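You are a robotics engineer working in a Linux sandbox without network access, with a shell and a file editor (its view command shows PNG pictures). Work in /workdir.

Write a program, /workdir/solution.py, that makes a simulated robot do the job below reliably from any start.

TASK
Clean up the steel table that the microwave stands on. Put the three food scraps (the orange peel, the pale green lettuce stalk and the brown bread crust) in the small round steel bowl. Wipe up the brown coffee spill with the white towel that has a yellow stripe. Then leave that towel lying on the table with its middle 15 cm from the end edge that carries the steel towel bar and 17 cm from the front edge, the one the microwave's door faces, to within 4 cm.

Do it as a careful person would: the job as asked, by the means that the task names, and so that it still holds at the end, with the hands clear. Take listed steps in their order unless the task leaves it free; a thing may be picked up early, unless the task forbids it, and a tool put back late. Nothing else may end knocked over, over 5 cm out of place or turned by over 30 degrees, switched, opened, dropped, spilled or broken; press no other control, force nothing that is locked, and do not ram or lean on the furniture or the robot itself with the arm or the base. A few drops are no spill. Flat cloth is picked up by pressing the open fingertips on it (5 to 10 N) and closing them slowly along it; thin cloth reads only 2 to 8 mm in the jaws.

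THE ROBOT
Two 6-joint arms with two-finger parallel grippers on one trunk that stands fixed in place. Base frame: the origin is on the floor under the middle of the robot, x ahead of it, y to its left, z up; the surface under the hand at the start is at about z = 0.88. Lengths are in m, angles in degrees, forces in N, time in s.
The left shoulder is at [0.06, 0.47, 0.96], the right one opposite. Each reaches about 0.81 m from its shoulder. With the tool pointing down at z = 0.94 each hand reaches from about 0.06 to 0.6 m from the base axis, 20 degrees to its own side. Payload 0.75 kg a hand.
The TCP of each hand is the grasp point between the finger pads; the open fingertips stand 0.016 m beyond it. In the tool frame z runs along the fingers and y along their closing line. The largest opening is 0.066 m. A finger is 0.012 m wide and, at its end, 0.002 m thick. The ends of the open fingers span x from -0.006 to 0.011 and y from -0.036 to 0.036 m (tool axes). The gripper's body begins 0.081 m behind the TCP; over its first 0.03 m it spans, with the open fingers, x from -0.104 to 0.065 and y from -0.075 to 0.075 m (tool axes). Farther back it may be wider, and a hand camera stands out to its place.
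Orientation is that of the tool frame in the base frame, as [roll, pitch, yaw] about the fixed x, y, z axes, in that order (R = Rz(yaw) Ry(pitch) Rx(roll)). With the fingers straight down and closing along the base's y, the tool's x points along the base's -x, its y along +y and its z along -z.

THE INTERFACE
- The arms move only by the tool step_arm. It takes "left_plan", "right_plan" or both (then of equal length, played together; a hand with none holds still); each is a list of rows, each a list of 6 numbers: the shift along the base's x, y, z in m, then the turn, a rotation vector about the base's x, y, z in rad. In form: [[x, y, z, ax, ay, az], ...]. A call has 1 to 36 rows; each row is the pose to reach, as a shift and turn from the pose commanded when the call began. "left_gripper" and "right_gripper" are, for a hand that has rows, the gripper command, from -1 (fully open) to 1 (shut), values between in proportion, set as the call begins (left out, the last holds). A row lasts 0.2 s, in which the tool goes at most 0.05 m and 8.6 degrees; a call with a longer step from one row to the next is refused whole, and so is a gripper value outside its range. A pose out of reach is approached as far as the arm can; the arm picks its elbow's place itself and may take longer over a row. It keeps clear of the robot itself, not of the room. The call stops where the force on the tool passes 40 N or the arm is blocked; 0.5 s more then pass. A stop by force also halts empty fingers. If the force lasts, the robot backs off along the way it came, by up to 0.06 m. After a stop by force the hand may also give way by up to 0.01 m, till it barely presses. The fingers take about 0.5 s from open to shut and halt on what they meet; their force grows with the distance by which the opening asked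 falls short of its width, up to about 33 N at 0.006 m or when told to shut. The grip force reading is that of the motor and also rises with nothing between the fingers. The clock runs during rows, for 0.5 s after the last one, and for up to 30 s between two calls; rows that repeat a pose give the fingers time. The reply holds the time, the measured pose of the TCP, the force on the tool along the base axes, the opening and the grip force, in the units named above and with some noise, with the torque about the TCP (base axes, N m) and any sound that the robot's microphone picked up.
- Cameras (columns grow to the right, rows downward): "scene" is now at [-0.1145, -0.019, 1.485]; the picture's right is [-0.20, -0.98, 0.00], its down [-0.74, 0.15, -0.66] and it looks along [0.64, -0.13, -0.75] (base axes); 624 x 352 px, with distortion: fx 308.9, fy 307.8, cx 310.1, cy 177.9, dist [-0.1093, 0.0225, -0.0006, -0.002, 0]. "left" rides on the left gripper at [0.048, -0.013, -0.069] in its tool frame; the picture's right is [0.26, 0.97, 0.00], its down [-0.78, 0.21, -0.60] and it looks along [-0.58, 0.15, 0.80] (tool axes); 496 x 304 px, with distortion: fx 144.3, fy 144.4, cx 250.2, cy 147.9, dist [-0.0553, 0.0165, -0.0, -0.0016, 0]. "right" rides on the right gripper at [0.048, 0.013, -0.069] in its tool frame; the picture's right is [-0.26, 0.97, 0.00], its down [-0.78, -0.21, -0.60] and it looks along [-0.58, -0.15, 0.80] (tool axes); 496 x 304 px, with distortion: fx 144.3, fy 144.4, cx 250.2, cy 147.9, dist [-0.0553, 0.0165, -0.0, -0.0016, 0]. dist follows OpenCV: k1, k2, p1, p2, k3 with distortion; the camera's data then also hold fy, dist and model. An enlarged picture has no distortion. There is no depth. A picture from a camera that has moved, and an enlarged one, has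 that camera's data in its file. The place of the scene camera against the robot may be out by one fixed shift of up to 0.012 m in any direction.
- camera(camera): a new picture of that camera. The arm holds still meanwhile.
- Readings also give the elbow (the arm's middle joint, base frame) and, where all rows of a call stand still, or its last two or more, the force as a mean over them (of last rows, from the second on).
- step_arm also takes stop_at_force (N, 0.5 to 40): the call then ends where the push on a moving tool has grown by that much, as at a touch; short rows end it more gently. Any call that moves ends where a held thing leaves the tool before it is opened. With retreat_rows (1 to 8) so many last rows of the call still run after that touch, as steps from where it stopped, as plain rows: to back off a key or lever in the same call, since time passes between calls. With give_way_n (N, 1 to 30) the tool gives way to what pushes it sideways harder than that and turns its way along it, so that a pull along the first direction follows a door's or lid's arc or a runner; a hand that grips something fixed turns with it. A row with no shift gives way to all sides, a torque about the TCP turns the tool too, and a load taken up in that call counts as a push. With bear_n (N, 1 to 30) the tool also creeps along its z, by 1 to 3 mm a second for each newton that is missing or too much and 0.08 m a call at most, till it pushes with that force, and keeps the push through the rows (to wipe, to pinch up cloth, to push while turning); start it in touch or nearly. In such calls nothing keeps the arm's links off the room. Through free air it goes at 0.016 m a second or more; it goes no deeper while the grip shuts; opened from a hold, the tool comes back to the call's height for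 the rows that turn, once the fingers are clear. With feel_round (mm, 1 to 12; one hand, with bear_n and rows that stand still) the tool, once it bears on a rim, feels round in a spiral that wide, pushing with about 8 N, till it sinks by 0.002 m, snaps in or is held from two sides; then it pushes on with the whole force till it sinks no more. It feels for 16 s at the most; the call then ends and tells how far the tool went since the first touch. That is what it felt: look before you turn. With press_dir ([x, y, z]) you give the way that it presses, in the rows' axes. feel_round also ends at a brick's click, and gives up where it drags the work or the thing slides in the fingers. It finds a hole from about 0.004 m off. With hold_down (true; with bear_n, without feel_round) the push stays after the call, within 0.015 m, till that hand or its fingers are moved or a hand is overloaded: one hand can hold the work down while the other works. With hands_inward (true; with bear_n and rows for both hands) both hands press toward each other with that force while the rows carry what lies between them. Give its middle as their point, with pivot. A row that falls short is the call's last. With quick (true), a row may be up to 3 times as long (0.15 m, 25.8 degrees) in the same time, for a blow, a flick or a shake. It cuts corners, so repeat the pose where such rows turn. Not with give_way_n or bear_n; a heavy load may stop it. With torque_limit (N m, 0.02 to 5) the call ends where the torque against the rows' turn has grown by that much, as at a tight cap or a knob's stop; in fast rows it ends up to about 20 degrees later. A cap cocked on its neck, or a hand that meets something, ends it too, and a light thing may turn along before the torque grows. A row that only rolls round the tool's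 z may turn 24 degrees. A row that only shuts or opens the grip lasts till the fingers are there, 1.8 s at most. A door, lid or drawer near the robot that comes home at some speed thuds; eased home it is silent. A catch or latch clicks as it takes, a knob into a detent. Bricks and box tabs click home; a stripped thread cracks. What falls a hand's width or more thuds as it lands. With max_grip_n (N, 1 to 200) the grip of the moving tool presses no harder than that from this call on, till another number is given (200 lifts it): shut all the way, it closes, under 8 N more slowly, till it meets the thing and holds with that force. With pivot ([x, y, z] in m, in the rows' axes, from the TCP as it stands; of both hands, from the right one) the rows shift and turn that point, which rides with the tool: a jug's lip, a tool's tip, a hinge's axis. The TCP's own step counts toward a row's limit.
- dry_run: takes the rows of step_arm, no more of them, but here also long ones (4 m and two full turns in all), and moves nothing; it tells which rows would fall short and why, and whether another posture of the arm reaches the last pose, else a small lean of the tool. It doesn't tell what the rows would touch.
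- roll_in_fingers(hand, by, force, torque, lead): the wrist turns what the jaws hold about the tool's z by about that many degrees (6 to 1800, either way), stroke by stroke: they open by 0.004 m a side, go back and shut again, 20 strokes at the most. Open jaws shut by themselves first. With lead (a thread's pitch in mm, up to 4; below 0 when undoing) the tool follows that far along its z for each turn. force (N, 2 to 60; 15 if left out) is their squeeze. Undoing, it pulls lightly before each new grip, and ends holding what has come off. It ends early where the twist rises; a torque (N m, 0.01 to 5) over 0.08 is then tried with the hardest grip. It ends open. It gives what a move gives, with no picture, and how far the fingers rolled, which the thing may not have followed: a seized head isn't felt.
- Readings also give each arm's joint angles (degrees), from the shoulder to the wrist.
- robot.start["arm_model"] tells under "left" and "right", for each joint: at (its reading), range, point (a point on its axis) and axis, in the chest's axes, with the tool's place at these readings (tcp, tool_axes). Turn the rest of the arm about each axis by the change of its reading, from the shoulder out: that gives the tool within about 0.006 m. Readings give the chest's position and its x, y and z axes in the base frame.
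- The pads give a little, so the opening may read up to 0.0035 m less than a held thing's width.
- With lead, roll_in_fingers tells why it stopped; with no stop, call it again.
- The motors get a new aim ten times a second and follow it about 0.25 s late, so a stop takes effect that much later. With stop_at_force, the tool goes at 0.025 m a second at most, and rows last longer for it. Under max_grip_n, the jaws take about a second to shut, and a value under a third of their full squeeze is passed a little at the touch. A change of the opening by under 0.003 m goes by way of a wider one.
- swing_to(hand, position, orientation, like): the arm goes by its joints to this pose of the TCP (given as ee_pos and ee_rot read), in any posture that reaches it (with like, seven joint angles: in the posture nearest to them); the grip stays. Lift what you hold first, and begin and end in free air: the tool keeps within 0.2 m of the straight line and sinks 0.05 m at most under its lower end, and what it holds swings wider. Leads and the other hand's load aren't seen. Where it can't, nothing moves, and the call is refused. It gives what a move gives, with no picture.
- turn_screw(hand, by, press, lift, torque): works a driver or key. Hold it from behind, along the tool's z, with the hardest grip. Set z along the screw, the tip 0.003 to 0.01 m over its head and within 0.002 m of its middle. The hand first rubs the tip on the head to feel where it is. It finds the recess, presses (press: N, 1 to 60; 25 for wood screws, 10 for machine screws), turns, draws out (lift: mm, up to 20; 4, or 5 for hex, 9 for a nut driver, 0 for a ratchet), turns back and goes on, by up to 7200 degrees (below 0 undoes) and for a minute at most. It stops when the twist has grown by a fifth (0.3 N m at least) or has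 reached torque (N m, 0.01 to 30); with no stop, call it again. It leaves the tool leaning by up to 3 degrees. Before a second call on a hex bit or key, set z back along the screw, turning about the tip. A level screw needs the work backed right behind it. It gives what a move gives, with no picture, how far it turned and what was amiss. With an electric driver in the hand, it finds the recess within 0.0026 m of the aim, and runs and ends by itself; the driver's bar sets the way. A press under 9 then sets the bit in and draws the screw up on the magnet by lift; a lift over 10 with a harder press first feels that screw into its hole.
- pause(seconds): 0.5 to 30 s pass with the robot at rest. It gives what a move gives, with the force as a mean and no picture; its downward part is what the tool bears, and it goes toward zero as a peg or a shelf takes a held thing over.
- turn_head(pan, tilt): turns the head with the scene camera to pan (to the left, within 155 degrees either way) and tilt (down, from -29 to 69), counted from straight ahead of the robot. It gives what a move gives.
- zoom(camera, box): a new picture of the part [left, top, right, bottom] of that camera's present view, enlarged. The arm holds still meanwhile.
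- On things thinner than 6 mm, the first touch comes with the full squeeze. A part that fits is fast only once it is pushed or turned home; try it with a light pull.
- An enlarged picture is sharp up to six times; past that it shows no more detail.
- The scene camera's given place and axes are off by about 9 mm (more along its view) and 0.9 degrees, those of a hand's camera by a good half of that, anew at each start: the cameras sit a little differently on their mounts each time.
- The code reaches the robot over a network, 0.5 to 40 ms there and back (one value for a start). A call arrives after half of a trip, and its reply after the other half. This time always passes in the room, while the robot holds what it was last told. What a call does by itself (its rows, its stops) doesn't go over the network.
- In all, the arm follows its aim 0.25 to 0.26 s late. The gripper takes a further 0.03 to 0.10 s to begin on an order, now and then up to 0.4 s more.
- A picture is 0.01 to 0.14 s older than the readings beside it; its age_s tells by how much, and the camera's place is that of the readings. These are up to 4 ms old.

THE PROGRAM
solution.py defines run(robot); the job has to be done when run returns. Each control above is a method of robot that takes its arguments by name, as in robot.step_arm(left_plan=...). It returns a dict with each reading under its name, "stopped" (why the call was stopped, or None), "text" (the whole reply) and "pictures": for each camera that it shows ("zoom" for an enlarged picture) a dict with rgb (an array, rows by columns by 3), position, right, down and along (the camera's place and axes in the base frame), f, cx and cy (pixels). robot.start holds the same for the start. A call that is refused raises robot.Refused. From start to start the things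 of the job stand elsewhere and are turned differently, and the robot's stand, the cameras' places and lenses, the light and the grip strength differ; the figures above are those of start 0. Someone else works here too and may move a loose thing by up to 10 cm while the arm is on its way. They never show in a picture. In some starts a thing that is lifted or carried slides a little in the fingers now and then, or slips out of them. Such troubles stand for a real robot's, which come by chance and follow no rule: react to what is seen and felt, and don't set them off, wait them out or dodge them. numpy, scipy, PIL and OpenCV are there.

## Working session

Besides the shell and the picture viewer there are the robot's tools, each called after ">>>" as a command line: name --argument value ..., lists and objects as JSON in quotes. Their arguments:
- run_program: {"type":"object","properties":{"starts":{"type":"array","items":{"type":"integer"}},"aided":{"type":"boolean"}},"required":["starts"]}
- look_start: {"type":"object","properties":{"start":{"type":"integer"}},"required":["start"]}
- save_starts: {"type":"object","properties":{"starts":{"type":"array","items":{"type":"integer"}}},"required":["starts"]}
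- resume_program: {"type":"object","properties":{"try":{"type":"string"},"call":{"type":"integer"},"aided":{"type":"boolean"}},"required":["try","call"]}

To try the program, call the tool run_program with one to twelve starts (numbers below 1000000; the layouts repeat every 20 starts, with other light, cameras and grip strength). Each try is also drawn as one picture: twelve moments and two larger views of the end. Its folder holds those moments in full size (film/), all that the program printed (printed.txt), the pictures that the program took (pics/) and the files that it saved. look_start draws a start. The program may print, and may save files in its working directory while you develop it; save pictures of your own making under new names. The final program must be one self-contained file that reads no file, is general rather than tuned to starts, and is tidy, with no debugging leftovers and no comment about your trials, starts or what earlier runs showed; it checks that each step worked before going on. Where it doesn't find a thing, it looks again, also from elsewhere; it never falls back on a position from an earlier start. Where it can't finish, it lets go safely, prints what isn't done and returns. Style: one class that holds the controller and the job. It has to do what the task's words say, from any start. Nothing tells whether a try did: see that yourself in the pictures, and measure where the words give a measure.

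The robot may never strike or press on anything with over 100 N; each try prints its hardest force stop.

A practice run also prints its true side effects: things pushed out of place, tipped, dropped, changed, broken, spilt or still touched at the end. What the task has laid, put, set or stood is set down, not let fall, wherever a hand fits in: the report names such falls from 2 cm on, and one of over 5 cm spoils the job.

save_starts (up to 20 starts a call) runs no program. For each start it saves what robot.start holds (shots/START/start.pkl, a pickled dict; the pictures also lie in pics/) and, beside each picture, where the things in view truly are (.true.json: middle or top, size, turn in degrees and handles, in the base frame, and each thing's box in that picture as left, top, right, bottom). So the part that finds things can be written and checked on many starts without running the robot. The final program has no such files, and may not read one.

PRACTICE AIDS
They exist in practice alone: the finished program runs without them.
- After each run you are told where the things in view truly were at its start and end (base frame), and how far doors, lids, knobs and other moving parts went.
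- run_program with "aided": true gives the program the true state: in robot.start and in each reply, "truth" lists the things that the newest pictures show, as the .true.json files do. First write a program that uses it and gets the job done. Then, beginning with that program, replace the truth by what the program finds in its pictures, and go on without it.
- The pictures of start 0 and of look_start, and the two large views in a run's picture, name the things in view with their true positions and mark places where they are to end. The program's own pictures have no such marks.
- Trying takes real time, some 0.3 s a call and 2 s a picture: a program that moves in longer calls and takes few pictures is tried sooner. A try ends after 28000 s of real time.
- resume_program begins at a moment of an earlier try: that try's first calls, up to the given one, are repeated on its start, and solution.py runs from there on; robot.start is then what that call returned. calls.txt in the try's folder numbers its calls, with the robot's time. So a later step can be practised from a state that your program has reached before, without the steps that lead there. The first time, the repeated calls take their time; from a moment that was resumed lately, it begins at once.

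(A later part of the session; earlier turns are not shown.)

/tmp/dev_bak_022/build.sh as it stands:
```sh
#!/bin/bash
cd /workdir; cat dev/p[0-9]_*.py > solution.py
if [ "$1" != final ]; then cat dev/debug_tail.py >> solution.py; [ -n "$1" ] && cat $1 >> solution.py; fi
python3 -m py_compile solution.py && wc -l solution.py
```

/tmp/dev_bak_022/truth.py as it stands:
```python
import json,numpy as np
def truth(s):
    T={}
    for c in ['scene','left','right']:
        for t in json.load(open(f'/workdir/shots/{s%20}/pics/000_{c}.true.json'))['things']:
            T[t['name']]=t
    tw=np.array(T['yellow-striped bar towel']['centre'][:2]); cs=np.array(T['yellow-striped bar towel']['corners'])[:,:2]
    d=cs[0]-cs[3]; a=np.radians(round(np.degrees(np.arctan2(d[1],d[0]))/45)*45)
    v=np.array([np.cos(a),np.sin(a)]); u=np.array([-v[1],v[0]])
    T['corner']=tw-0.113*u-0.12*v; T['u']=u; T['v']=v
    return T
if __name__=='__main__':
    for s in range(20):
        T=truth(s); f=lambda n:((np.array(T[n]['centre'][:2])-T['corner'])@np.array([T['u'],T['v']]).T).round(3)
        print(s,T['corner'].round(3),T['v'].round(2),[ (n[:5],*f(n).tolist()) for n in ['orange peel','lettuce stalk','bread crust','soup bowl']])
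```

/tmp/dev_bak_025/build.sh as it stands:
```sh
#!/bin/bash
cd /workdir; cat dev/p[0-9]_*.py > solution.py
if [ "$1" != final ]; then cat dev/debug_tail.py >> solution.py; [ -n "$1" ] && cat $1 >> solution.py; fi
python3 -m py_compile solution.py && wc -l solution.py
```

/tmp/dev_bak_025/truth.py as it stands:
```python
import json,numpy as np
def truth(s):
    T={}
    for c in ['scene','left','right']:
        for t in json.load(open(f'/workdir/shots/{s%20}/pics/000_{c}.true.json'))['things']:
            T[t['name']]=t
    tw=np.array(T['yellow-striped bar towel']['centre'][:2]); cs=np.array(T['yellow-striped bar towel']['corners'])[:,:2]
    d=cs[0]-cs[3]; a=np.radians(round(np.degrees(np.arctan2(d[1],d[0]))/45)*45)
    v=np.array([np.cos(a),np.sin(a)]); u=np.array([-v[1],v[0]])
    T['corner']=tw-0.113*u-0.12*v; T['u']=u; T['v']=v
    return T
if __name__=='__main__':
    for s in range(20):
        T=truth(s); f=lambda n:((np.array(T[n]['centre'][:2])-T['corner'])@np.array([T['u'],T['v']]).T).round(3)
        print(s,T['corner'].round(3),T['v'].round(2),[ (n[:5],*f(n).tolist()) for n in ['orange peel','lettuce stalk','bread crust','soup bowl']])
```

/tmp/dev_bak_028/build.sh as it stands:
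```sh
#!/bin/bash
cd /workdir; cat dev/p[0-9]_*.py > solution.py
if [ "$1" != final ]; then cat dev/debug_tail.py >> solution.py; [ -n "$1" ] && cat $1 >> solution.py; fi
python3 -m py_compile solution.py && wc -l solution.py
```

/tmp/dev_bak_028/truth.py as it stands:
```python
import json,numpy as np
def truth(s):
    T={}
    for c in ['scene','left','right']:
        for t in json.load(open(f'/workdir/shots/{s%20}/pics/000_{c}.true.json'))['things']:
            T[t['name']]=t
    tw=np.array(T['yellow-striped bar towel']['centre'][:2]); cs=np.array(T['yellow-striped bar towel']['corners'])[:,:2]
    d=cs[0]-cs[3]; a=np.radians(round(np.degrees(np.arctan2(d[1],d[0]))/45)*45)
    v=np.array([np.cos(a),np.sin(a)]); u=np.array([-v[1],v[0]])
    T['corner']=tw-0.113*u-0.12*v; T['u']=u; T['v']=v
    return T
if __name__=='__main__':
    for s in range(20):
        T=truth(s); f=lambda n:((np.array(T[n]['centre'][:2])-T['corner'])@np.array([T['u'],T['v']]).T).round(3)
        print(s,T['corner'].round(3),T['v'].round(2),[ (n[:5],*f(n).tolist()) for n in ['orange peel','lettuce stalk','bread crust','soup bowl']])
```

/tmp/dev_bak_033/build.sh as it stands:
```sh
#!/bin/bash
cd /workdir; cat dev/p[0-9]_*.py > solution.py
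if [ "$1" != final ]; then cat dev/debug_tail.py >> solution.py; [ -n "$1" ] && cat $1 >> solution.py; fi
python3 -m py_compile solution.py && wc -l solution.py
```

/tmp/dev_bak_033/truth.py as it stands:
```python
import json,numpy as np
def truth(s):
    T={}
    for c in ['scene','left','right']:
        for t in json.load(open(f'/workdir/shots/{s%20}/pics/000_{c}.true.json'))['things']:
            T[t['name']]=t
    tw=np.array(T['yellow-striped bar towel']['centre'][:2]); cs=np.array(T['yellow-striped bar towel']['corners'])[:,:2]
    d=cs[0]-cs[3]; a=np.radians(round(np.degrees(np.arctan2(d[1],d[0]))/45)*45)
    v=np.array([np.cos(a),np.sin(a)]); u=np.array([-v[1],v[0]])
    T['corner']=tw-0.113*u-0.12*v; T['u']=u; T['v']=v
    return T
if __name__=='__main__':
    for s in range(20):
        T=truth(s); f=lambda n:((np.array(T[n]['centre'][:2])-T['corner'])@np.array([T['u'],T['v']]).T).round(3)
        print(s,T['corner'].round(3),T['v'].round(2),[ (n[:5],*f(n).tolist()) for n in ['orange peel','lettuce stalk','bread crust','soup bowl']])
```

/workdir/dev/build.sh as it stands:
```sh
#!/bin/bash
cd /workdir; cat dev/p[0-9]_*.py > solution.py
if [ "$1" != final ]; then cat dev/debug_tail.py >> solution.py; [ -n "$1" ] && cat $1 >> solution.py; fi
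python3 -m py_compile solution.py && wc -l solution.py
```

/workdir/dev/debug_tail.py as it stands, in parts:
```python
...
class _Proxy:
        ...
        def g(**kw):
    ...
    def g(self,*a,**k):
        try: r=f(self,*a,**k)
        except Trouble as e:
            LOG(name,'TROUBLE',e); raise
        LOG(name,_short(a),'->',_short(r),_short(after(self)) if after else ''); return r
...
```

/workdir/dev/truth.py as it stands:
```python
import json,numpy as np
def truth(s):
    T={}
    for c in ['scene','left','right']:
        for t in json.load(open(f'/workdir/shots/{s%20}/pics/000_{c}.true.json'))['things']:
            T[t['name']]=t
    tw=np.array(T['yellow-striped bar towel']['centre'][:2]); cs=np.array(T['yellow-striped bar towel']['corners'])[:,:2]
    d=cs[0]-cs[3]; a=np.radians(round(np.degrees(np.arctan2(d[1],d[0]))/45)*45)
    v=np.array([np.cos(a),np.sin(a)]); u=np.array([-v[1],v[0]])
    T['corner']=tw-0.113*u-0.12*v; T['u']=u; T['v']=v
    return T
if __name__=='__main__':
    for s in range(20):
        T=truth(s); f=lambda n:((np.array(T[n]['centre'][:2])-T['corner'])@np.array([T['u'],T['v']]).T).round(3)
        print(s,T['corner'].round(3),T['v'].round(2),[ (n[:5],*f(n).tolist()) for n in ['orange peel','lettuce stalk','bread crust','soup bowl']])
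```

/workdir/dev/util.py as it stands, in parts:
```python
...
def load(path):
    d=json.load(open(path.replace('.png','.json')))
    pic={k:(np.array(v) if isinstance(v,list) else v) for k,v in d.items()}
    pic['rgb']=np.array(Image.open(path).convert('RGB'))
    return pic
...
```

```bash
cd /workdir && dev/build.sh final && python3 -m pyflakes solution.py; python3 -m pycodestyle --max-line-length=120 solution.py 2>&1 | head; awk 'length>120' solution.py; grep -n "open(\|truth\|imwrite\|LOG\|pickle\|time\." solution.py; python3 - <<'EOF'
import ast,re
src=open('/workdir/solution.py').read(); t=ast.parse(src)
cls=[n for n in t.body if isinstance(n,ast.ClassDef) and n.name=='TableCleaner'][0]
for f in cls.body:
    if isinstance(f,ast.FunctionDef) and len(re.findall(r'\.'+f.name+r'\b',src))==0 and f.name!='__init__': print('unused',f.name)
for n in t.body:
    if isinstance(n,ast.Assign):
        for x in ast.walk(n.targets[0]):
            if isinstance(x,ast.Name) and len(re.findall(r'\b'+x.id+r'\b',src))<2: print('unused const',x.id)
attrs=set(re.findall(r'self\.(\w+)',src))
for a in attrs:
    if len(re.findall(r'self\.'+a+r'\b',src))==1 and not re.search(r'def '+a+r'\b',src): print('once',a)
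print(re.findall(r'\n\n\n+ .*',src)); print([l for l in src.split('\n') if '#' in l and '-----' not in l])
EOF
sed -n '/moving$/q;/def limbs/,/def box_gap/p' solution.py | head -90
```

```text
1481 solution.py
python3.13: No module named pycodestyle
[]
['# Places on the table are (u, v): u from the end edge with the towel bar, v from the front edge.', "# A hand's pose is (x, y, z, heading, lean): the fingers lean toward the heading, in degrees,", '# and close across it.', "# The table's edges are rounded, so that its flat top, from which u and v count, ends a little inside them.", '# Body, handle and dial of the microwave: corners (u, v, z) of boxes, from its display.', '# Shoulder and elbow trail their aims, in degrees per metre of reach: by weight, and by friction.', '# How far the hand yields to a newton from below, per square metre of reach.', "# How far the joints' readings may be off, from the base to the wrist.", '# Ways to pinch the towel, one after the other: push in N, roll in degrees, shift along and across the heading.', "# Balls (x, y, z, radius) in tool axes that fill one shut finger and the gripper's body."]
    def limbs(self, hand, poses):
        """The directions of upper arm, forearm and fingers."""
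        fingers = self.tool_axes(poses)[..., 2, :]
        wrist = poses[..., :3] - WRIST_TO_TCP * fingers - self.shoulder[hand]
        span = np.linalg.norm(wrist, axis=-1)
        slope = np.arcsin(wrist[..., 2] / span) + np.arccos(
            np.clip((UPPER_ARM ** 2 + span ** 2 - FOREARM ** 2) / (2 * UPPER_ARM * span), -1, 1))
        upper = self.at_height(self.unit(self.bearing(wrist)) * np.cos(slope)[..., None], np.sin(slope))
        return upper, (wrist - UPPER_ARM * upper) / FOREARM, fingers

    def jacobian(self, hand, poses):
        """For each joint from the base to the wrist, the shift and turn of the tool per rad."""
        upper, fore, fingers = self.limbs(hand, poses)
        from_wrist = WRIST_TO_TCP * fingers
        from_elbow = from_wrist + FOREARM * fore
        from_shoulder = from_elbow + UPPER_ARM * upper
        side = self.at_height(self.unit(self.bearing(from_shoulder - from_wrist) - 90), 0.0)
        bend = np.cross(fore, fingers)
        bend /= np.linalg.norm(bend, axis=-1, keepdims=True) + 1e-9
        axes = np.stack([np.broadcast_to(UP[:3], side.shape), side, side, fore, bend, fingers], axis=-2)
        levers = np.stack([from_shoulder, from_shoulder, from_elbow, from_wrist, from_wrist, from_wrist], axis=-2)
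        return np.concatenate([np.cross(axes, levers), axes], axis=-1)

    def spare_reach(self, hand, poses):
        """How much farther the arm could stretch; below zero where a joint would pass its range."""
        upper, fore, fingers = self.limbs(hand, poses)
        wrist = UPPER_ARM * upper + FOREARM * fore
        pitch = np.degrees(np.arccos(np.clip(np.sum(fore * fingers, axis=-1), -1, 1)))
        twist = self.wrap(poses[..., 3] - self.bearing(wrist))
        within = ((upper[..., 2] > 0.17) & (pitch > 15) & (pitch < 121) & (abs(twist) < 125)
                  & (np.hypot(wrist[..., 0], wrist[..., 1]) > 0.17))
        return np.where(within, UPPER_ARM + FOREARM - 0.004 - np.linalg.norm(wrist, axis=-1), -1.0)

    def balls(self, poses, shape):
        """Middles and radii of balls that ride with the tool."""
        return poses[..., None, :3] + shape[:, :3] @ self.tool_axes(poses), shape[:, 3]

    @staticmethod
    def finger_shape(opening):
        finger = FINGER + [0, opening / 2, 0, 0]
        return np.vstack([finger, finger * [1, -1, 1, 1]])

    @staticmethod
    def body_shape(hand):
        body = BODY.copy()
        body[CAMERA_BALL, 1] = -0.015 if hand == "left" else 0.015
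        return body

    @staticmethod
    def box_gap(points, radii, low, high):
python3.13: No module named pyflakes
```

```bash
sleep 300; tail -n +89 /tmp/mc.txt | grep -v skip | awk '{w=0; s=$0; while (match(s,/, [0-9]+[,)]/)) {v=substr(s,RSTART+2,RLENGTH-3)+0; if (v>w && RSTART>12) w=v; s="            " substr(s,RSTART+RLENGTH-1)}; if ($0 !~ / ok / || w>20) print}'; wc -l /tmp/mc.txt; grep -c " ok " /tmp/mc.txt
```

```text
157 /tmp/mc.txt
102
```

>>> run_program --starts '[600,601,602,603,604,605,606,607,608,609]'

```text
start 600: the program ran to its end; ended at 405 s after 248 calls; force stops 0; side effects: none; picture: runs/034_start600/film.png
truly, at the start (base frame, m): orange peel middle [0.47, -0.028, 0.887], turned 31.0 degrees; soup bowl middle [0.718, 0.151, 0.906], turned 8.0 degrees; lettuce stalk middle [0.639, -0.181, 0.888], turned -2.0 degrees; bread crust middle [0.602, -0.088, 0.889], turned -134.0 degrees; yellow-striped bar towel middle [0.425, -0.208, 0.884], its own corners [[0.415, -0.094, 0.881], [0.409, -0.098, 0.883], [0.414, -0.102, 0.884], [0.42, -0.104, 0.885]], 26% lying open
truly, at the end (base frame, m): orange peel middle [0.7, 0.156, 0.898], turned 65.0 degrees; soup bowl middle [0.717, 0.151, 0.906], turned 12.0 degrees; lettuce stalk middle [0.69, 0.156, 0.921], turned 148.0 degrees; bread crust middle [0.728, 0.139, 0.905], turned -44.0 degrees; yellow-striped bar towel middle [0.483, -0.215, 0.885], its own corners [[0.473, -0.1, 0.881], [0.466, -0.105, 0.882], [0.495, -0.124, 0.884], [0.486, -0.113, 0.885]], 27% lying open; microwave table top [0.833, -0.182, 0.88], turned -135.0 degrees
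truly, parts that move: microwave time dial turns from 0 (shut) to 330 (open) degrees: 0 at the start, 0 to 0 on the way, 0 at the end; microwave start button slides from 0 (shut) to 2 (open) mm: -0 at the start, -0 to -0 on the way, -0 at the end; microwave stop button slides from 0 (shut) to 2 (open) mm: -0 at the start, -0 to -0 on the way, -0 at the end; microwave door turns from 0 (shut) to 100 (open) degrees: 0 at the start, 0 to 0 on the way, 0 at the end
Done: putting the scraps in the bowl.
Done: leaving the bowl in its place.
Done: wiping up the spill.
Done: laying the towel in its place.

start 601: the program ran to its end; ended at 445 s after 273 calls; force stops 0; side effects: none; picture: runs/034_start601/film.png
truly, at the start (base frame, m): orange peel middle [0.31, -0.163, 0.887], turned -118.0 degrees; soup bowl middle [0.454, 0.02, 0.906], turned -65.0 degrees; lettuce stalk middle [0.316, -0.281, 0.888], turned -100.0 degrees; bread crust middle [0.47, -0.127, 0.889], turned -97.0 degrees; yellow-striped bar towel middle [0.348, -0.397, 0.884], its own corners [[0.26, -0.323, 0.881], [0.259, -0.33, 0.883], [0.265, -0.33, 0.884], [0.27, -0.326, 0.885]], 26% lying open; oil bottle lid middle [0.43, 0.53, 1.083], turned -90.0 degrees; hot sauce bottle lid middle [0.5, 0.43, 1.083], turned -90.0 degrees; oil bottle middle [0.43, 0.53, 0.984], turned -90.0 degrees; hot sauce bottle middle [0.5, 0.43, 0.984], turned -90.0 degrees; dip cup middle [0.37, 0.7, 0.898], turned -90.0 degrees; microwave time dial middle [0.563, -0.139, 1.037], turned to 0.0 degrees (shut 0.0, open 330.0); microwave start button middle [0.572, -0.161, 0.929], slid to -0.0 (shut 0.0, open 0.002); dip cup middle [0.37, 0.8, 0.898], turned -90.0 degrees; microwave stop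 button middle [0.572, -0.117, 0.929], slid to -0.0 (shut 0.0, open 0.002); microwave door middle [0.588, 0.106, 1.031], turned to 0.0 degrees (shut 0.0, open 100.0)
truly, at the end (base frame, m): orange peel middle [0.456, 0.015, 0.894], turned -136.0 degrees; soup bowl middle [0.45, 0.022, 0.906], turned -62.0 degrees; lettuce stalk middle [0.436, 0.038, 0.899], turned -136.0 degrees; bread crust middle [0.472, 0.015, 0.91], turned -111.0 degrees; yellow-striped bar towel middle [0.399, -0.347, 0.884], its own corners [[0.325, -0.257, 0.881], [0.322, -0.268, 0.883], [0.328, -0.268, 0.884], [0.332, -0.268, 0.886]], 26% lying open; microwave table top [0.618, -0.09, 0.88], turned -90.0 degrees; oil bottle lid middle [0.43, 0.53, 1.083], turned -90.0 degrees; dip cup middle [0.37, 0.7, 0.898], turned -90.0 degrees; oil bottle middle [0.43, 0.53, 0.984], turned -90.0 degrees
truly, parts that move: microwave time dial turns from 0 (shut) to 330 (open) degrees: 0 at the start, 0 to 0 on the way, 0 at the end; microwave start button slides from 0 (shut) to 2 (open) mm: -0 at the start, -0 to -0 on the way, -0 at the end; microwave stop button slides from 0 (shut) to 2 (open) mm: -0 at the start, -0 to -0 on the way, -0 at the end; microwave door turns from 0 (shut) to 100 (open) degrees: 0 at the start, 0 to 0 on the way, 0 at the end; microwave turntable turns from 0 (shut) to 90 (open) degrees: 0 at the start, 0 to 0 on the way, 0 at the end
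Looking again, because a scrap is no longer where it was.
Done: putting the scraps in the bowl.
Done: leaving the bowl in its place.
Done: wiping up the spill.
Done: laying the towel in its place.

start 602: the program ran to its end; ended at 428 s after 262 calls; force stops 0; side effects: none; picture: runs/034_start602/film.png
truly, at the start (base frame, m): orange peel middle [0.319, -0.229, 0.887], turned 33.0 degrees; soup bowl middle [0.287, 0.044, 0.906], turned 95.0 degrees; lettuce stalk middle [0.451, -0.113, 0.888], turned 46.0 degrees; bread crust middle [0.454, -0.224, 0.889], turned -178.0 degrees; yellow-striped bar towel middle [0.348, -0.397, 0.884], its own corners [[0.26, -0.323, 0.881], [0.259, -0.33, 0.883], [0.265, -0.33, 0.884], [0.27, -0.326, 0.885]], 26% lying open; oil bottle lid middle [0.43, 0.53, 1.083], turned -90.0 degrees; hot sauce bottle lid middle [0.5, 0.43, 1.083], turned -90.0 degrees; oil bottle middle [0.43, 0.53, 0.984], turned -90.0 degrees; hot sauce bottle middle [0.5, 0.43, 0.984], turned -90.0 degrees; microwave time dial middle [0.563, -0.139, 1.037], turned to 0.0 degrees (shut 0.0, open 330.0); dip cup middle [0.37, 0.7, 0.898], turned -90.0 degrees; microwave start button middle [0.572, -0.161, 0.929], slid to -0.0 (shut 0.0, open 0.002); microwave stop button middle [0.572, -0.117, 0.929], slid to -0.0 (shut 0.0, open 0.002); dip cup middle [0.37, 0.8, 0.898], turned -90.0 degrees
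truly, at the end (base frame, m): orange peel middle [0.305, 0.044, 0.908], turned 65.0 degrees; soup bowl middle [0.282, 0.048, 0.906], turned 92.0 degrees; lettuce stalk middle [0.271, 0.036, 0.909], turned 59.0 degrees; bread crust middle [0.288, 0.076, 0.903], turned -114.0 degrees; yellow-striped bar towel middle [0.395, -0.353, 0.885], its own corners [[0.313, -0.271, 0.881], [0.31, -0.278, 0.882], [0.316, -0.278, 0.884], [0.316, -0.323, 0.886]], 28% lying open; oil bottle lid middle [0.43, 0.53, 1.083], turned -90.0 degrees; dip cup middle [0.37, 0.7, 0.898], turned -90.0 degrees; oil bottle middle [0.43, 0.53, 0.984], turned -90.0 degrees; dip cup middle [0.37, 0.9, 0.898], turned -90.0 degrees
truly, parts that move: microwave time dial turns from 0 (shut) to 330 (open) degrees: 0 at the start, 0 to 0 on the way, 0 at the end; microwave start button slides from 0 (shut) to 2 (open) mm: -0 at the start, -0 to -0 on the way, -0 at the end; microwave stop button slides from 0 (shut) to 2 (open) mm: -0 at the start, -0 to -0 on the way, -0 at the end; microwave door turns from 0 (shut) to 100 (open) degrees: 0 at the start, 0 to 0 on the way, 0 at the end; microwave turntable turns from 0 (shut) to 90 (open) degrees: 0 at the start, 0 to 0 on the way, 0 at the end
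Done: putting the scraps in the bowl.
Done: leaving the bowl in its place.
Done: wiping up the spill.
Done: laying the towel in its place.

start 603: the program ran to its end; ended at 316 s after 193 calls; force stops 0; side effects: none; picture: runs/034_start603/film.png
truly, at the start (base frame, m): orange peel middle [0.439, -0.127, 0.887], turned -43.0 degrees; soup bowl middle [0.573, -0.065, 0.906], turned 69.0 degrees; lettuce stalk middle [0.534, -0.252, 0.888], turned -2.0 degrees; bread crust middle [0.692, -0.272, 0.889], turned 61.0 degrees; yellow-striped bar towel middle [0.39, -0.314, 0.884], its own corners [[0.38, -0.2, 0.881], [0.374, -0.204, 0.883], [0.379, -0.208, 0.884], [0.385, -0.21, 0.885]], 26% lying open
truly, at the end (base frame, m): orange peel middle [0.562, -0.064, 0.894], turned 36.0 degrees; soup bowl middle [0.567, -0.065, 0.906], turned 65.0 degrees; lettuce stalk middle [0.585, -0.079, 0.906], turned 44.0 degrees; bread crust middle [0.569, -0.039, 0.91], turned 127.0 degrees; yellow-striped bar towel middle [0.448, -0.324, 0.885], its own corners [[0.451, -0.21, 0.881], [0.445, -0.213, 0.883], [0.45, -0.219, 0.884], [0.453, -0.221, 0.886]], 27% lying open
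truly, parts that move: microwave time dial turns from 0 (shut) to 330 (open) degrees: 0 at the start, 0 to 0 on the way, 0 at the end; microwave start button slides from 0 (shut) to 2 (open) mm: -0 at the start, -0 to -0 on the way, -0 at the end; microwave stop button slides from 0 (shut) to 2 (open) mm: -0 at the start, -0 to -0 on the way, -0 at the end; microwave door turns from 0 (shut) to 100 (open) degrees: 0 at the start, 0 to 0 on the way, 0 at the end; microwave turntable turns from 0 (shut) to 90 (open) degrees: 0 at the start, 0 to 0 on the way, 0 at the end
Done: putting the scraps in the bowl.
Done: leaving the bowl in its place.
Done: wiping up the spill.
Done: laying the towel in its place.

start 604: the program ran to its end; ended at 339 s after 200 calls; force stops 0; side effects: none; picture: runs/034_start604/film.png
truly, at the start (base frame, m): orange peel middle [0.347, -0.177, 0.887], turned 83.0 degrees; soup bowl middle [0.42, 0.23, 0.906], turned -176.0 degrees; lettuce stalk middle [0.414, 0.069, 0.888], turned -132.0 degrees; bread crust middle [0.502, -0.074, 0.889], turned -49.0 degrees; yellow-striped bar towel middle [0.398, -0.347, 0.884], its own corners [[0.31, -0.273, 0.881], [0.309, -0.28, 0.883], [0.315, -0.28, 0.884], [0.321, -0.276, 0.885]], 26% lying open; oil bottle lid middle [0.48, 0.58, 1.083], turned -90.0 degrees; hot sauce bottle lid middle [0.55, 0.48, 1.083], turned -90.0 degrees; oil bottle middle [0.48, 0.58, 0.984], turned -90.0 degrees; hot sauce bottle middle [0.55, 0.48, 0.984], turned -90.0 degrees; microwave time dial middle [0.613, -0.088, 1.037], turned to 0.0 degrees (shut 0.0, open 330.0); dip cup middle [0.42, 0.75, 0.898], turned -90.0 degrees; microwave start button middle [0.622, -0.11,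 0.929], slid to -0.0 (shut 0.0, open 0.002); microwave door middle [0.638, 0.156, 1.031], turned to 0.0 degrees (shut 0.0, open 100.0); microwave stop button middle [0.622, -0.066, 0.929], slid to -0.0 (shut 0.0, open 0.002); dip cup middle [0.42, 0.85, 0.898], turned -90.0 degrees
truly, at the end (base frame, m): orange peel middle [0.404, 0.211, 0.91], turned 128.0 degrees; soup bowl middle [0.425, 0.231, 0.906], turned -172.0 degrees; lettuce stalk middle [0.421, 0.236, 0.897], turned -32.0 degrees; bread crust middle [0.451, 0.216, 0.912], turned -45.0 degrees; yellow-striped bar towel middle [0.448, -0.316, 0.884], its own corners [[0.366, -0.234, 0.881], [0.365, -0.241, 0.882], [0.37, -0.241, 0.884], [0.377, -0.244, 0.886]], 27% lying open; oil bottle lid middle [0.48, 0.58, 1.083], turned -90.0 degrees; dip cup middle [0.42, 0.75, 0.898], turned -90.0 degrees; oil bottle middle [0.48, 0.58, 0.984], turned -90.0 degrees; dip cup middle [0.42, 0.85, 0.898], turned -90.0 degrees
truly, parts that move: microwave time dial turns from 0 (shut) to 330 (open) degrees: 0 at the start, 0 to 0 on the way, 0 at the end; microwave start button slides from 0 (shut) to 2 (open) mm: -0 at the start, -0 to -0 on the way, -0 at the end; microwave door turns from 0 (shut) to 100 (open) degrees: 0 at the start, 0 to 0 on the way, 0 at the end; microwave stop button slides from 0 (shut) to 2 (open) mm: -0 at the start, -0 to -0 on the way, -0 at the end; microwave turntable turns from 0 (shut) to 90 (open) degrees: 0 at the start, 0 to 0 on the way, 0 at the end
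Done: putting the scraps in the bowl.
Done: leaving the bowl in its place.
Done: wiping up the spill.
Done: laying the towel in its place.

start 605: the program ran to its end; ended at 428 s after 258 calls; force stops 0; side effects: none; picture: runs/034_start605/film.png
truly, at the start (base frame, m): orange peel middle [0.426, -0.004, 0.887], turned 21.0 degrees; soup bowl middle [0.701, 0.136, 0.906], turned -47.0 degrees; lettuce stalk middle [0.568, -0.173, 0.888], turned -171.0 degrees; bread crust middle [0.66, -0.054, 0.889], turned -20.0 degrees; yellow-striped bar towel middle [0.39, -0.173, 0.884], its own corners [[0.38, -0.058, 0.881], [0.374, -0.063, 0.883], [0.379, -0.067, 0.884], [0.385, -0.068, 0.885]], 26% lying open; microwave table top [0.798, -0.147, 0.88], turned -135.0 degrees
truly, at the end (base frame, m): orange peel middle [0.667, 0.139, 0.9], turned -23.0 degrees; soup bowl middle [0.686, 0.129, 0.906], turned -43.0 degrees; lettuce stalk middle [0.676, 0.102, 0.902], turned -22.0 degrees; bread crust middle [0.703, 0.134, 0.91], turned 42.0 degrees; yellow-striped bar towel middle [0.448, -0.176, 0.886], its own corners [[0.436, -0.064, 0.881], [0.443, -0.07, 0.883], [0.462, -0.086, 0.883], [0.45, -0.081, 0.884]], 25% lying open
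truly, parts that move: microwave time dial turns from 0 (shut) to 330 (open) degrees: 0 at the start, 0 to 0 on the way, 0 at the end; microwave start button slides from 0 (shut) to 2 (open) mm: -0 at the start, -0 to -0 on the way, -0 at the end; microwave stop button slides from 0 (shut) to 2 (open) mm: -0 at the start, -0 to -0 on the way, -0 at the end; microwave door turns from 0 (shut) to 100 (open) degrees: 0 at the start, 0 to 0 on the way, 0 at the end; microwave turntable turns from 0 (shut) to 90 (open) degrees: 0 at the start, 0 to 0 on the way, 0 at the end
Done: putting the scraps in the bowl.
Done: leaving the bowl in its place.
Done: wiping up the spill.
Done: laying the towel in its place.

start 606: the program ran to its end; ended at 385 s after 222 calls; force stops 0; side effects: none; picture: runs/034_start606/film.png
truly, at the start (base frame, m): orange peel middle [0.267, -0.054, 0.887], turned -14.0 degrees; soup bowl middle [0.396, 0.18, 0.906], turned 167.0 degrees; lettuce stalk middle [0.427, -0.058, 0.888], turned 31.0 degrees; bread crust middle [0.503, 0.041, 0.889], turned 132.0 degrees; yellow-striped bar towel middle [0.348, -0.297, 0.884], its own corners [[0.26, -0.223, 0.881], [0.259, -0.23, 0.883], [0.265, -0.23, 0.884], [0.271, -0.226, 0.885]], 26% lying open; oil bottle lid middle [0.43, 0.63, 1.083], turned -90.0 degrees; hot sauce bottle lid middle [0.5, 0.53, 1.083], turned -90.0 degrees; oil bottle middle [0.43, 0.63, 0.984], turned -90.0 degrees; hot sauce bottle middle [0.5, 0.53, 0.984], turned -90.0 degrees; microwave time dial middle [0.563, -0.038, 1.037], turned to 0.0 degrees (shut 0.0, open 330.0); microwave door middle [0.588, 0.206, 1.031], turned to 0.0 degrees (shut 0.0, open 100.0); dip cup middle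 [0.37, 0.8, 0.898], turned -90.0 degrees; microwave start button middle [0.572, -0.06, 0.929], slid to -0.0 (shut 0.0, open 0.002)
truly, at the end (base frame, m): orange peel middle [0.384, 0.195, 0.9], turned -45.0 degrees; soup bowl middle [0.399, 0.178, 0.906], turned 166.0 degrees; lettuce stalk middle [0.392, 0.157, 0.918], turned 69.0 degrees; bread crust middle [0.417, 0.178, 0.907], turned 56.0 degrees; yellow-striped bar towel middle [0.394, -0.255, 0.885], its own corners [[0.328, -0.162, 0.881], [0.326, -0.167, 0.882], [0.331, -0.168, 0.884], [0.333, -0.188, 0.886]], 26% lying open; oil bottle lid middle [0.43, 0.63, 1.083], turned -90.0 degrees; oil bottle middle [0.43, 0.63, 0.984], turned -90.0 degrees; dip cup middle [0.37, 0.8, 0.898], turned -90.0 degrees; dip cup middle [0.37, 0.9, 0.898], turned -90.0 degrees; hot sauce bottle lid middle [0.5, 0.53, 1.083], turned -90.0 degrees; hot sauce bottle middle [0.5, 0.53, 0.984], turned -90.0 degrees
truly, parts that move: microwave time dial turns from 0 (shut) to 330 (open) degrees: 0 at the start, 0 to 0 on the way, 0 at the end; microwave door turns from 0 (shut) to 100 (open) degrees: 0 at the start, 0 to 0 on the way, 0 at the end; microwave start button slides from 0 (shut) to 2 (open) mm: -0 at the start, -0 to -0 on the way, -0 at the end; microwave stop button slides from 0 (shut) to 2 (open) mm: -0 at the start, -0 to -0 on the way, -0 at the end; microwave turntable turns from 0 (shut) to 90 (open) degrees: 0 at the start, 0 to 0 on the way, 0 at the end
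Looking again, because a scrap is no longer where it was.
Looking again, because a scrap is no longer where it was.
Done: putting the scraps in the bowl.
Done: leaving the bowl in its place.
Done: wiping up the spill.
Done: laying the towel in its place.

start 607: the program ran to its end; ended at 523 s after 316 calls; force stops 0; side effects: none; picture: runs/034_start607/film.png
truly, at the start (base frame, m): orange peel middle [0.565, -0.046, 0.887], turned 60.0 degrees; soup bowl middle [0.6, 0.093, 0.906], turned 132.0 degrees; lettuce stalk middle [0.505, -0.126, 0.888], turned -152.0 degrees; bread crust middle [0.552, -0.185, 0.889], turned -103.0 degrees; yellow-striped bar towel middle [0.39, -0.173, 0.884], its own corners [[0.38, -0.058, 0.881], [0.374, -0.063, 0.883], [0.379, -0.067, 0.884], [0.385, -0.068, 0.885]], 26% lying open; microwave table top [0.798, -0.147, 0.88], turned -135.0 degrees; microwave time dial middle [0.724, -0.142, 1.037], turned to 0.0 degrees (shut 0.0, open 330.0)
truly, at the end (base frame, m): orange peel middle [0.592, 0.103, 0.894], turned 48.0 degrees; soup bowl middle [0.59, 0.101, 0.906], turned 131.0 degrees; lettuce stalk middle [0.598, 0.117, 0.909], turned -33.0 degrees; bread crust middle [0.565, 0.081, 0.91], turned 39.0 degrees; yellow-striped bar towel middle [0.443, -0.177, 0.886], its own corners [[0.445, -0.067, 0.881], [0.439, -0.071, 0.882], [0.443, -0.076, 0.884], [0.436, -0.081, 0.886]], 25% lying open; microwave table top [0.798, -0.147, 0.88], turned -135.0 degrees
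truly, parts that move: microwave time dial turns from 0 (shut) to 330 (open) degrees: 0 at the start, 0 to 0 on the way, 0 at the end; microwave start button slides from 0 (shut) to 2 (open) mm: -0 at the start, -0 to -0 on the way, -0 at the end; microwave stop button slides from 0 (shut) to 2 (open) mm: -0 at the start, -0 to -0 on the way, -0 at the end; microwave door turns from 0 (shut) to 100 (open) degrees: 0 at the start, 0 to 0 on the way, 0 at the end
Looking again, because the bowl is out of reach.
Done: putting the scraps in the bowl.
Done: leaving the bowl in its place.
Done: wiping up the spill.
Done: laying the towel in its place.

start 608: the program ran to its end; ended at 386 s after 242 calls; force stops 0; side effects: none; picture: runs/034_start608/film.png
truly, at the start (base frame, m): orange peel middle [0.404, -0.235, 0.887], turned -167.0 degrees; soup bowl middle [0.304, -0.04, 0.906], turned -157.0 degrees; lettuce stalk middle [0.309, -0.296, 0.888], turned -7.0 degrees; bread crust middle [0.482, -0.102, 0.889], turned -34.0 degrees; yellow-striped bar towel middle [0.348, -0.397, 0.884], its own corners [[0.26, -0.323, 0.881], [0.259, -0.33, 0.883], [0.265, -0.33, 0.884], [0.27, -0.326, 0.885]], 26% lying open; oil bottle lid middle [0.43, 0.53, 1.083], turned -90.0 degrees; hot sauce bottle lid middle [0.5, 0.43, 1.083], turned -90.0 degrees; oil bottle middle [0.43, 0.53, 0.984], turned -90.0 degrees; hot sauce bottle middle [0.5, 0.43, 0.984], turned -90.0 degrees; dip cup middle [0.37, 0.7, 0.898], turned -90.0 degrees; microwave time dial middle [0.563, -0.139, 1.037], turned to 0.0 degrees (shut 0.0, open 330.0); dip cup middle [0.37, 0.8, 0.898], turned -90.0 degrees
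truly, at the end (base frame, m): orange peel middle [0.315, -0.016, 0.9], turned -124.0 degrees; soup bowl middle [0.303, -0.037, 0.906], turned -155.0 degrees; lettuce stalk middle [0.307, -0.037, 0.915], turned 127.0 degrees; bread crust middle [0.29, -0.055, 0.901], turned -34.0 degrees; yellow-striped bar towel middle [0.396, -0.344, 0.884], its own corners [[0.324, -0.253, 0.881], [0.322, -0.258, 0.882], [0.328, -0.26, 0.884], [0.328, -0.276, 0.886]], 27% lying open; oil bottle lid middle [0.43, 0.53, 1.083], turned -90.0 degrees; dip cup middle [0.37, 0.7, 0.898], turned -90.0 degrees; dip cup middle [0.37, 0.8, 0.898], turned -90.0 degrees; oil bottle middle [0.43, 0.53, 0.984], turned -90.0 degrees; dip cup middle [0.37, 0.9, 0.898], turned -90.0 degrees; hot sauce bottle lid middle [0.5, 0.43, 1.083], turned -90.0 degrees
truly, parts that move: microwave time dial turns from 0 (shut) to 330 (open) degrees: 0 at the start, 0 to 0 on the way, 0 at the end; microwave start button slides from 0 (shut) to 2 (open) mm: -0 at the start, -0 to -0 on the way, -0 at the end; microwave stop button slides from 0 (shut) to 2 (open) mm: -0 at the start, -0 to -0 on the way, -0 at the end; microwave door turns from 0 (shut) to 100 (open) degrees: 0 at the start, 0 to 0 on the way, 0 at the end; microwave turntable turns from 0 (shut) to 90 (open) degrees: 0 at the start, 0 to 0 on the way, 0 at the end
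Looking again, because the fingers closed on nothing.
Done: putting the scraps in the bowl.
Done: leaving the bowl in its place.
Done: wiping up the spill.
Done: laying the towel in its place.

start 609: the program ran to its end; ended at 345 s after 213 calls; force stops 0; side effects: none; picture: runs/034_start609/film.png
truly, at the start (base frame, m): orange peel middle [0.301, -0.254, 0.887], turned -169.0 degrees; soup bowl middle [0.406, 0.006, 0.906], turned -128.0 degrees; lettuce stalk middle [0.405, -0.268, 0.888], turned -18.0 degrees; bread crust middle [0.487, -0.193, 0.889], turned -104.0 degrees; yellow-striped bar towel middle [0.348, -0.397, 0.884], its own corners [[0.26, -0.323, 0.881], [0.259, -0.33, 0.883], [0.265, -0.33, 0.884], [0.27, -0.326, 0.885]], 26% lying open; microwave table top [0.618, -0.09, 0.88], turned -90.0 degrees; oil bottle lid middle [0.43, 0.53, 1.083], turned -90.0 degrees; hot sauce bottle lid middle [0.5, 0.43, 1.083], turned -90.0 degrees; oil bottle middle [0.43, 0.53, 0.984], turned -90.0 degrees; hot sauce bottle middle [0.5, 0.43, 0.984], turned -90.0 degrees; dip cup middle [0.37, 0.7, 0.898], turned -90.0 degrees; microwave time dial middle [0.563, -0.139, 1.037], turned to 0.0 degrees (shut 0.0, open 330.0); dip cup middle [0.37, 0.8, 0.898], turned -90.0 degrees; microwave start button middle [0.572, -0.161, 0.929], slid to -0.0 (shut 0.0, open 0.002)
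truly, at the end (base frame, m): orange peel middle [0.417, 0.019, 0.899], turned -122.0 degrees; soup bowl middle [0.408, 0.003, 0.906], turned -124.0 degrees; lettuce stalk middle [0.399, 0.01, 0.914], turned -16.0 degrees; bread crust middle [0.398, -0.024, 0.903], turned -31.0 degrees; yellow-striped bar towel middle [0.402, -0.351, 0.885], its own corners [[0.324, -0.265, 0.881], [0.321, -0.277, 0.883], [0.326, -0.276, 0.884], [0.331, -0.275, 0.885]], 26% lying open; oil bottle lid middle [0.43, 0.53, 1.083], turned -90.0 degrees; dip cup middle [0.37, 0.7, 0.898], turned -90.0 degrees; dip cup middle [0.37, 0.8, 0.898], turned -90.0 degrees; oil bottle middle [0.43, 0.53, 0.984], turned -90.0 degrees
truly, parts that move: microwave time dial turns from 0 (shut) to 330 (open) degrees: 0 at the start, 0 to 0 on the way, 0 at the end; microwave start button slides from 0 (shut) to 2 (open) mm: -0 at the start, -0 to -0 on the way, -0 at the end; microwave stop button slides from 0 (shut) to 2 (open) mm: -0 at the start, -0 to -0 on the way, -0 at the end; microwave door turns from 0 (shut) to 100 (open) degrees: 0 at the start, 0 to 0 on the way, 0 at the end; microwave turntable turns from 0 (shut) to 90 (open) degrees: 0 at the start, 0 to 0 on the way, 0 at the end
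Done: putting the scraps in the bowl.
Done: leaving the bowl in its place.
Done: wiping up the spill.
Done: laying the towel in its place.
```

```bash
cd /workdir && ls runs/034_start600 runs/034_start600/film; ls runs/034_start600/pics | tail -20; tail -30 runs/034_start600/calls.txt | cut -c1-150
```

```text
runs/034_start600:
calls.txt
film
film.png
pics
printed.txt
solution.py

runs/034_start600/film:
00_0s.png
01_14s.png
02_40s.png
03_58s.png
04_91s.png
05_113s.png
06_147s.png
07_179s.png
08_230s.png
09_277s.png
10_346s.png
11_405s.png
251_zoom.json
251_zoom.png
255_right.json
255_right.png
256_zoom.json
256_zoom.png
275_zoom.json
275_zoom.png
276_right.json
276_right.png
278_zoom.json
278_zoom.png
279_right.json
279_right.png
281_zoom.json
281_zoom.png
282_zoom.json
282_zoom.png
283_zoom.json
283_zoom.png
219 357.8 s step_arm
220 364.0 s step_arm
221 364.0 s camera
222 364.2 s zoom
223 366.2 s step_arm
224 367.7 s step_arm
225 369.2 s step_arm
226 370.7 s step_arm
227 371.9 s step_arm
228 374.4 s step_arm
229 375.7 s step_arm
230 377.7 s step_arm
231 380.2 s step_arm
232 386.2 s step_arm
233 387.3 s step_arm
234 389.1 s step_arm
235 391.0 s step_arm
236 392.8 s step_arm
237 393.9 s step_arm
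238 395.4 s step_arm
239 396.9 s step_arm
240 396.9 s zoom
241 396.9 s camera
242 398.7 s step_arm
243 398.7 s zoom
244 398.7 s camera
245 405.3 s step_arm
246 405.3 s zoom
247 405.3 s zoom
248 405.3 s zoom
```

View /workdir/runs/034_start607/film.png

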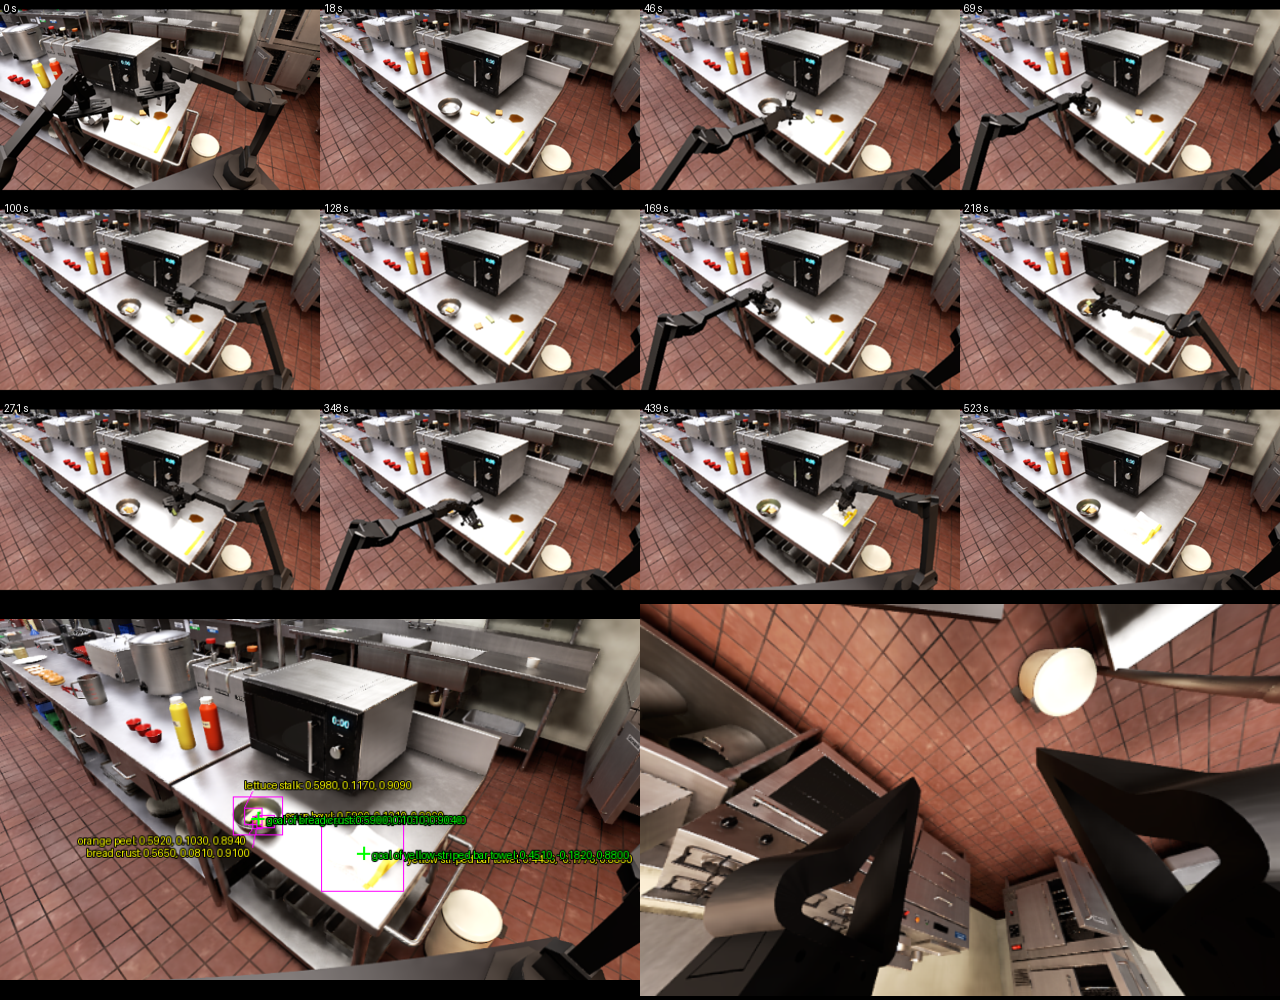

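```bash
cd /workdir && cat > dev/check_final.py <<'EOF'
import sys,glob,json,cv2,numpy as np,os
run=sys.argv[1]; cols=[]
for d in sorted(glob.glob(f'/workdir/runs/{run}_start*')):
    files=sorted(glob.glob(d+'/pics/*.png'),key=lambda f:int(os.path.basename(f).split('_')[0]))
    sc=[(int(os.path.basename(f).split('_')[0]),f) for f in files if f.endswith('_zoom.png') and json.load(open(f[:-3]+'json'))['position'][2]>1.4]
    ns={n:f for n,f in sc}
    fourth=[n for n in ns if all(n-k in ns for k in(1,2,3)) and n+1 not in ns]
    R=lambda f:cv2.resize(cv2.imread(f),(300,200),interpolation=cv2.INTER_AREA)
    im=np.vstack([R(ns[fourth[0]]),R(ns[fourth[-1]]),R(sc[-1][1])])
    cv2.putText(im,d.split('start')[-1],(5,20),0,0.7,(255,0,255),2); cols.append(im)
n=(len(cols)+1)//2
while len(cols)<2*n: cols.append(cols[0]*0)
cv2.imwrite('/tmp/v.png',np.vstack([np.hstack(cols[:n]),np.hstack(cols[n:])]))
EOF
python3 dev/check_final.py 034; python3 - <<'EOF'
import sys; sys.path.insert(0,'dev')
from truth import truth; import numpy as np
E={600:(0.483,-0.215),601:(0.399,-0.347),602:(0.395,-0.353),603:(0.448,-0.324),604:(0.448,-0.316),605:(0.448,-0.176),606:(0.394,-0.255),607:(0.443,-0.177),608:(0.396,-0.344),609:(0.402,-0.351)}
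for s,p in E.items():
    T=truth(s); g=T['corner']+0.15*T['u']+0.17*T['v']; print(s,g.round(3),round(np.linalg.norm(g-p)*1e3),'mm')
EOF
```

```text
600 [ 0.487 -0.217] 4 mm
601 [ 0.398 -0.36 ] 13 mm
602 [ 0.398 -0.36 ] 8 mm
603 [ 0.452 -0.323] 4 mm
604 [ 0.448 -0.31 ] 6 mm
605 [ 0.452 -0.182] 7 mm
606 [ 0.398 -0.26 ] 6 mm
607 [ 0.452 -0.182] 10 mm
608 [ 0.398 -0.36 ] 16 mm
609 [ 0.398 -0.36 ] 10 mm
```

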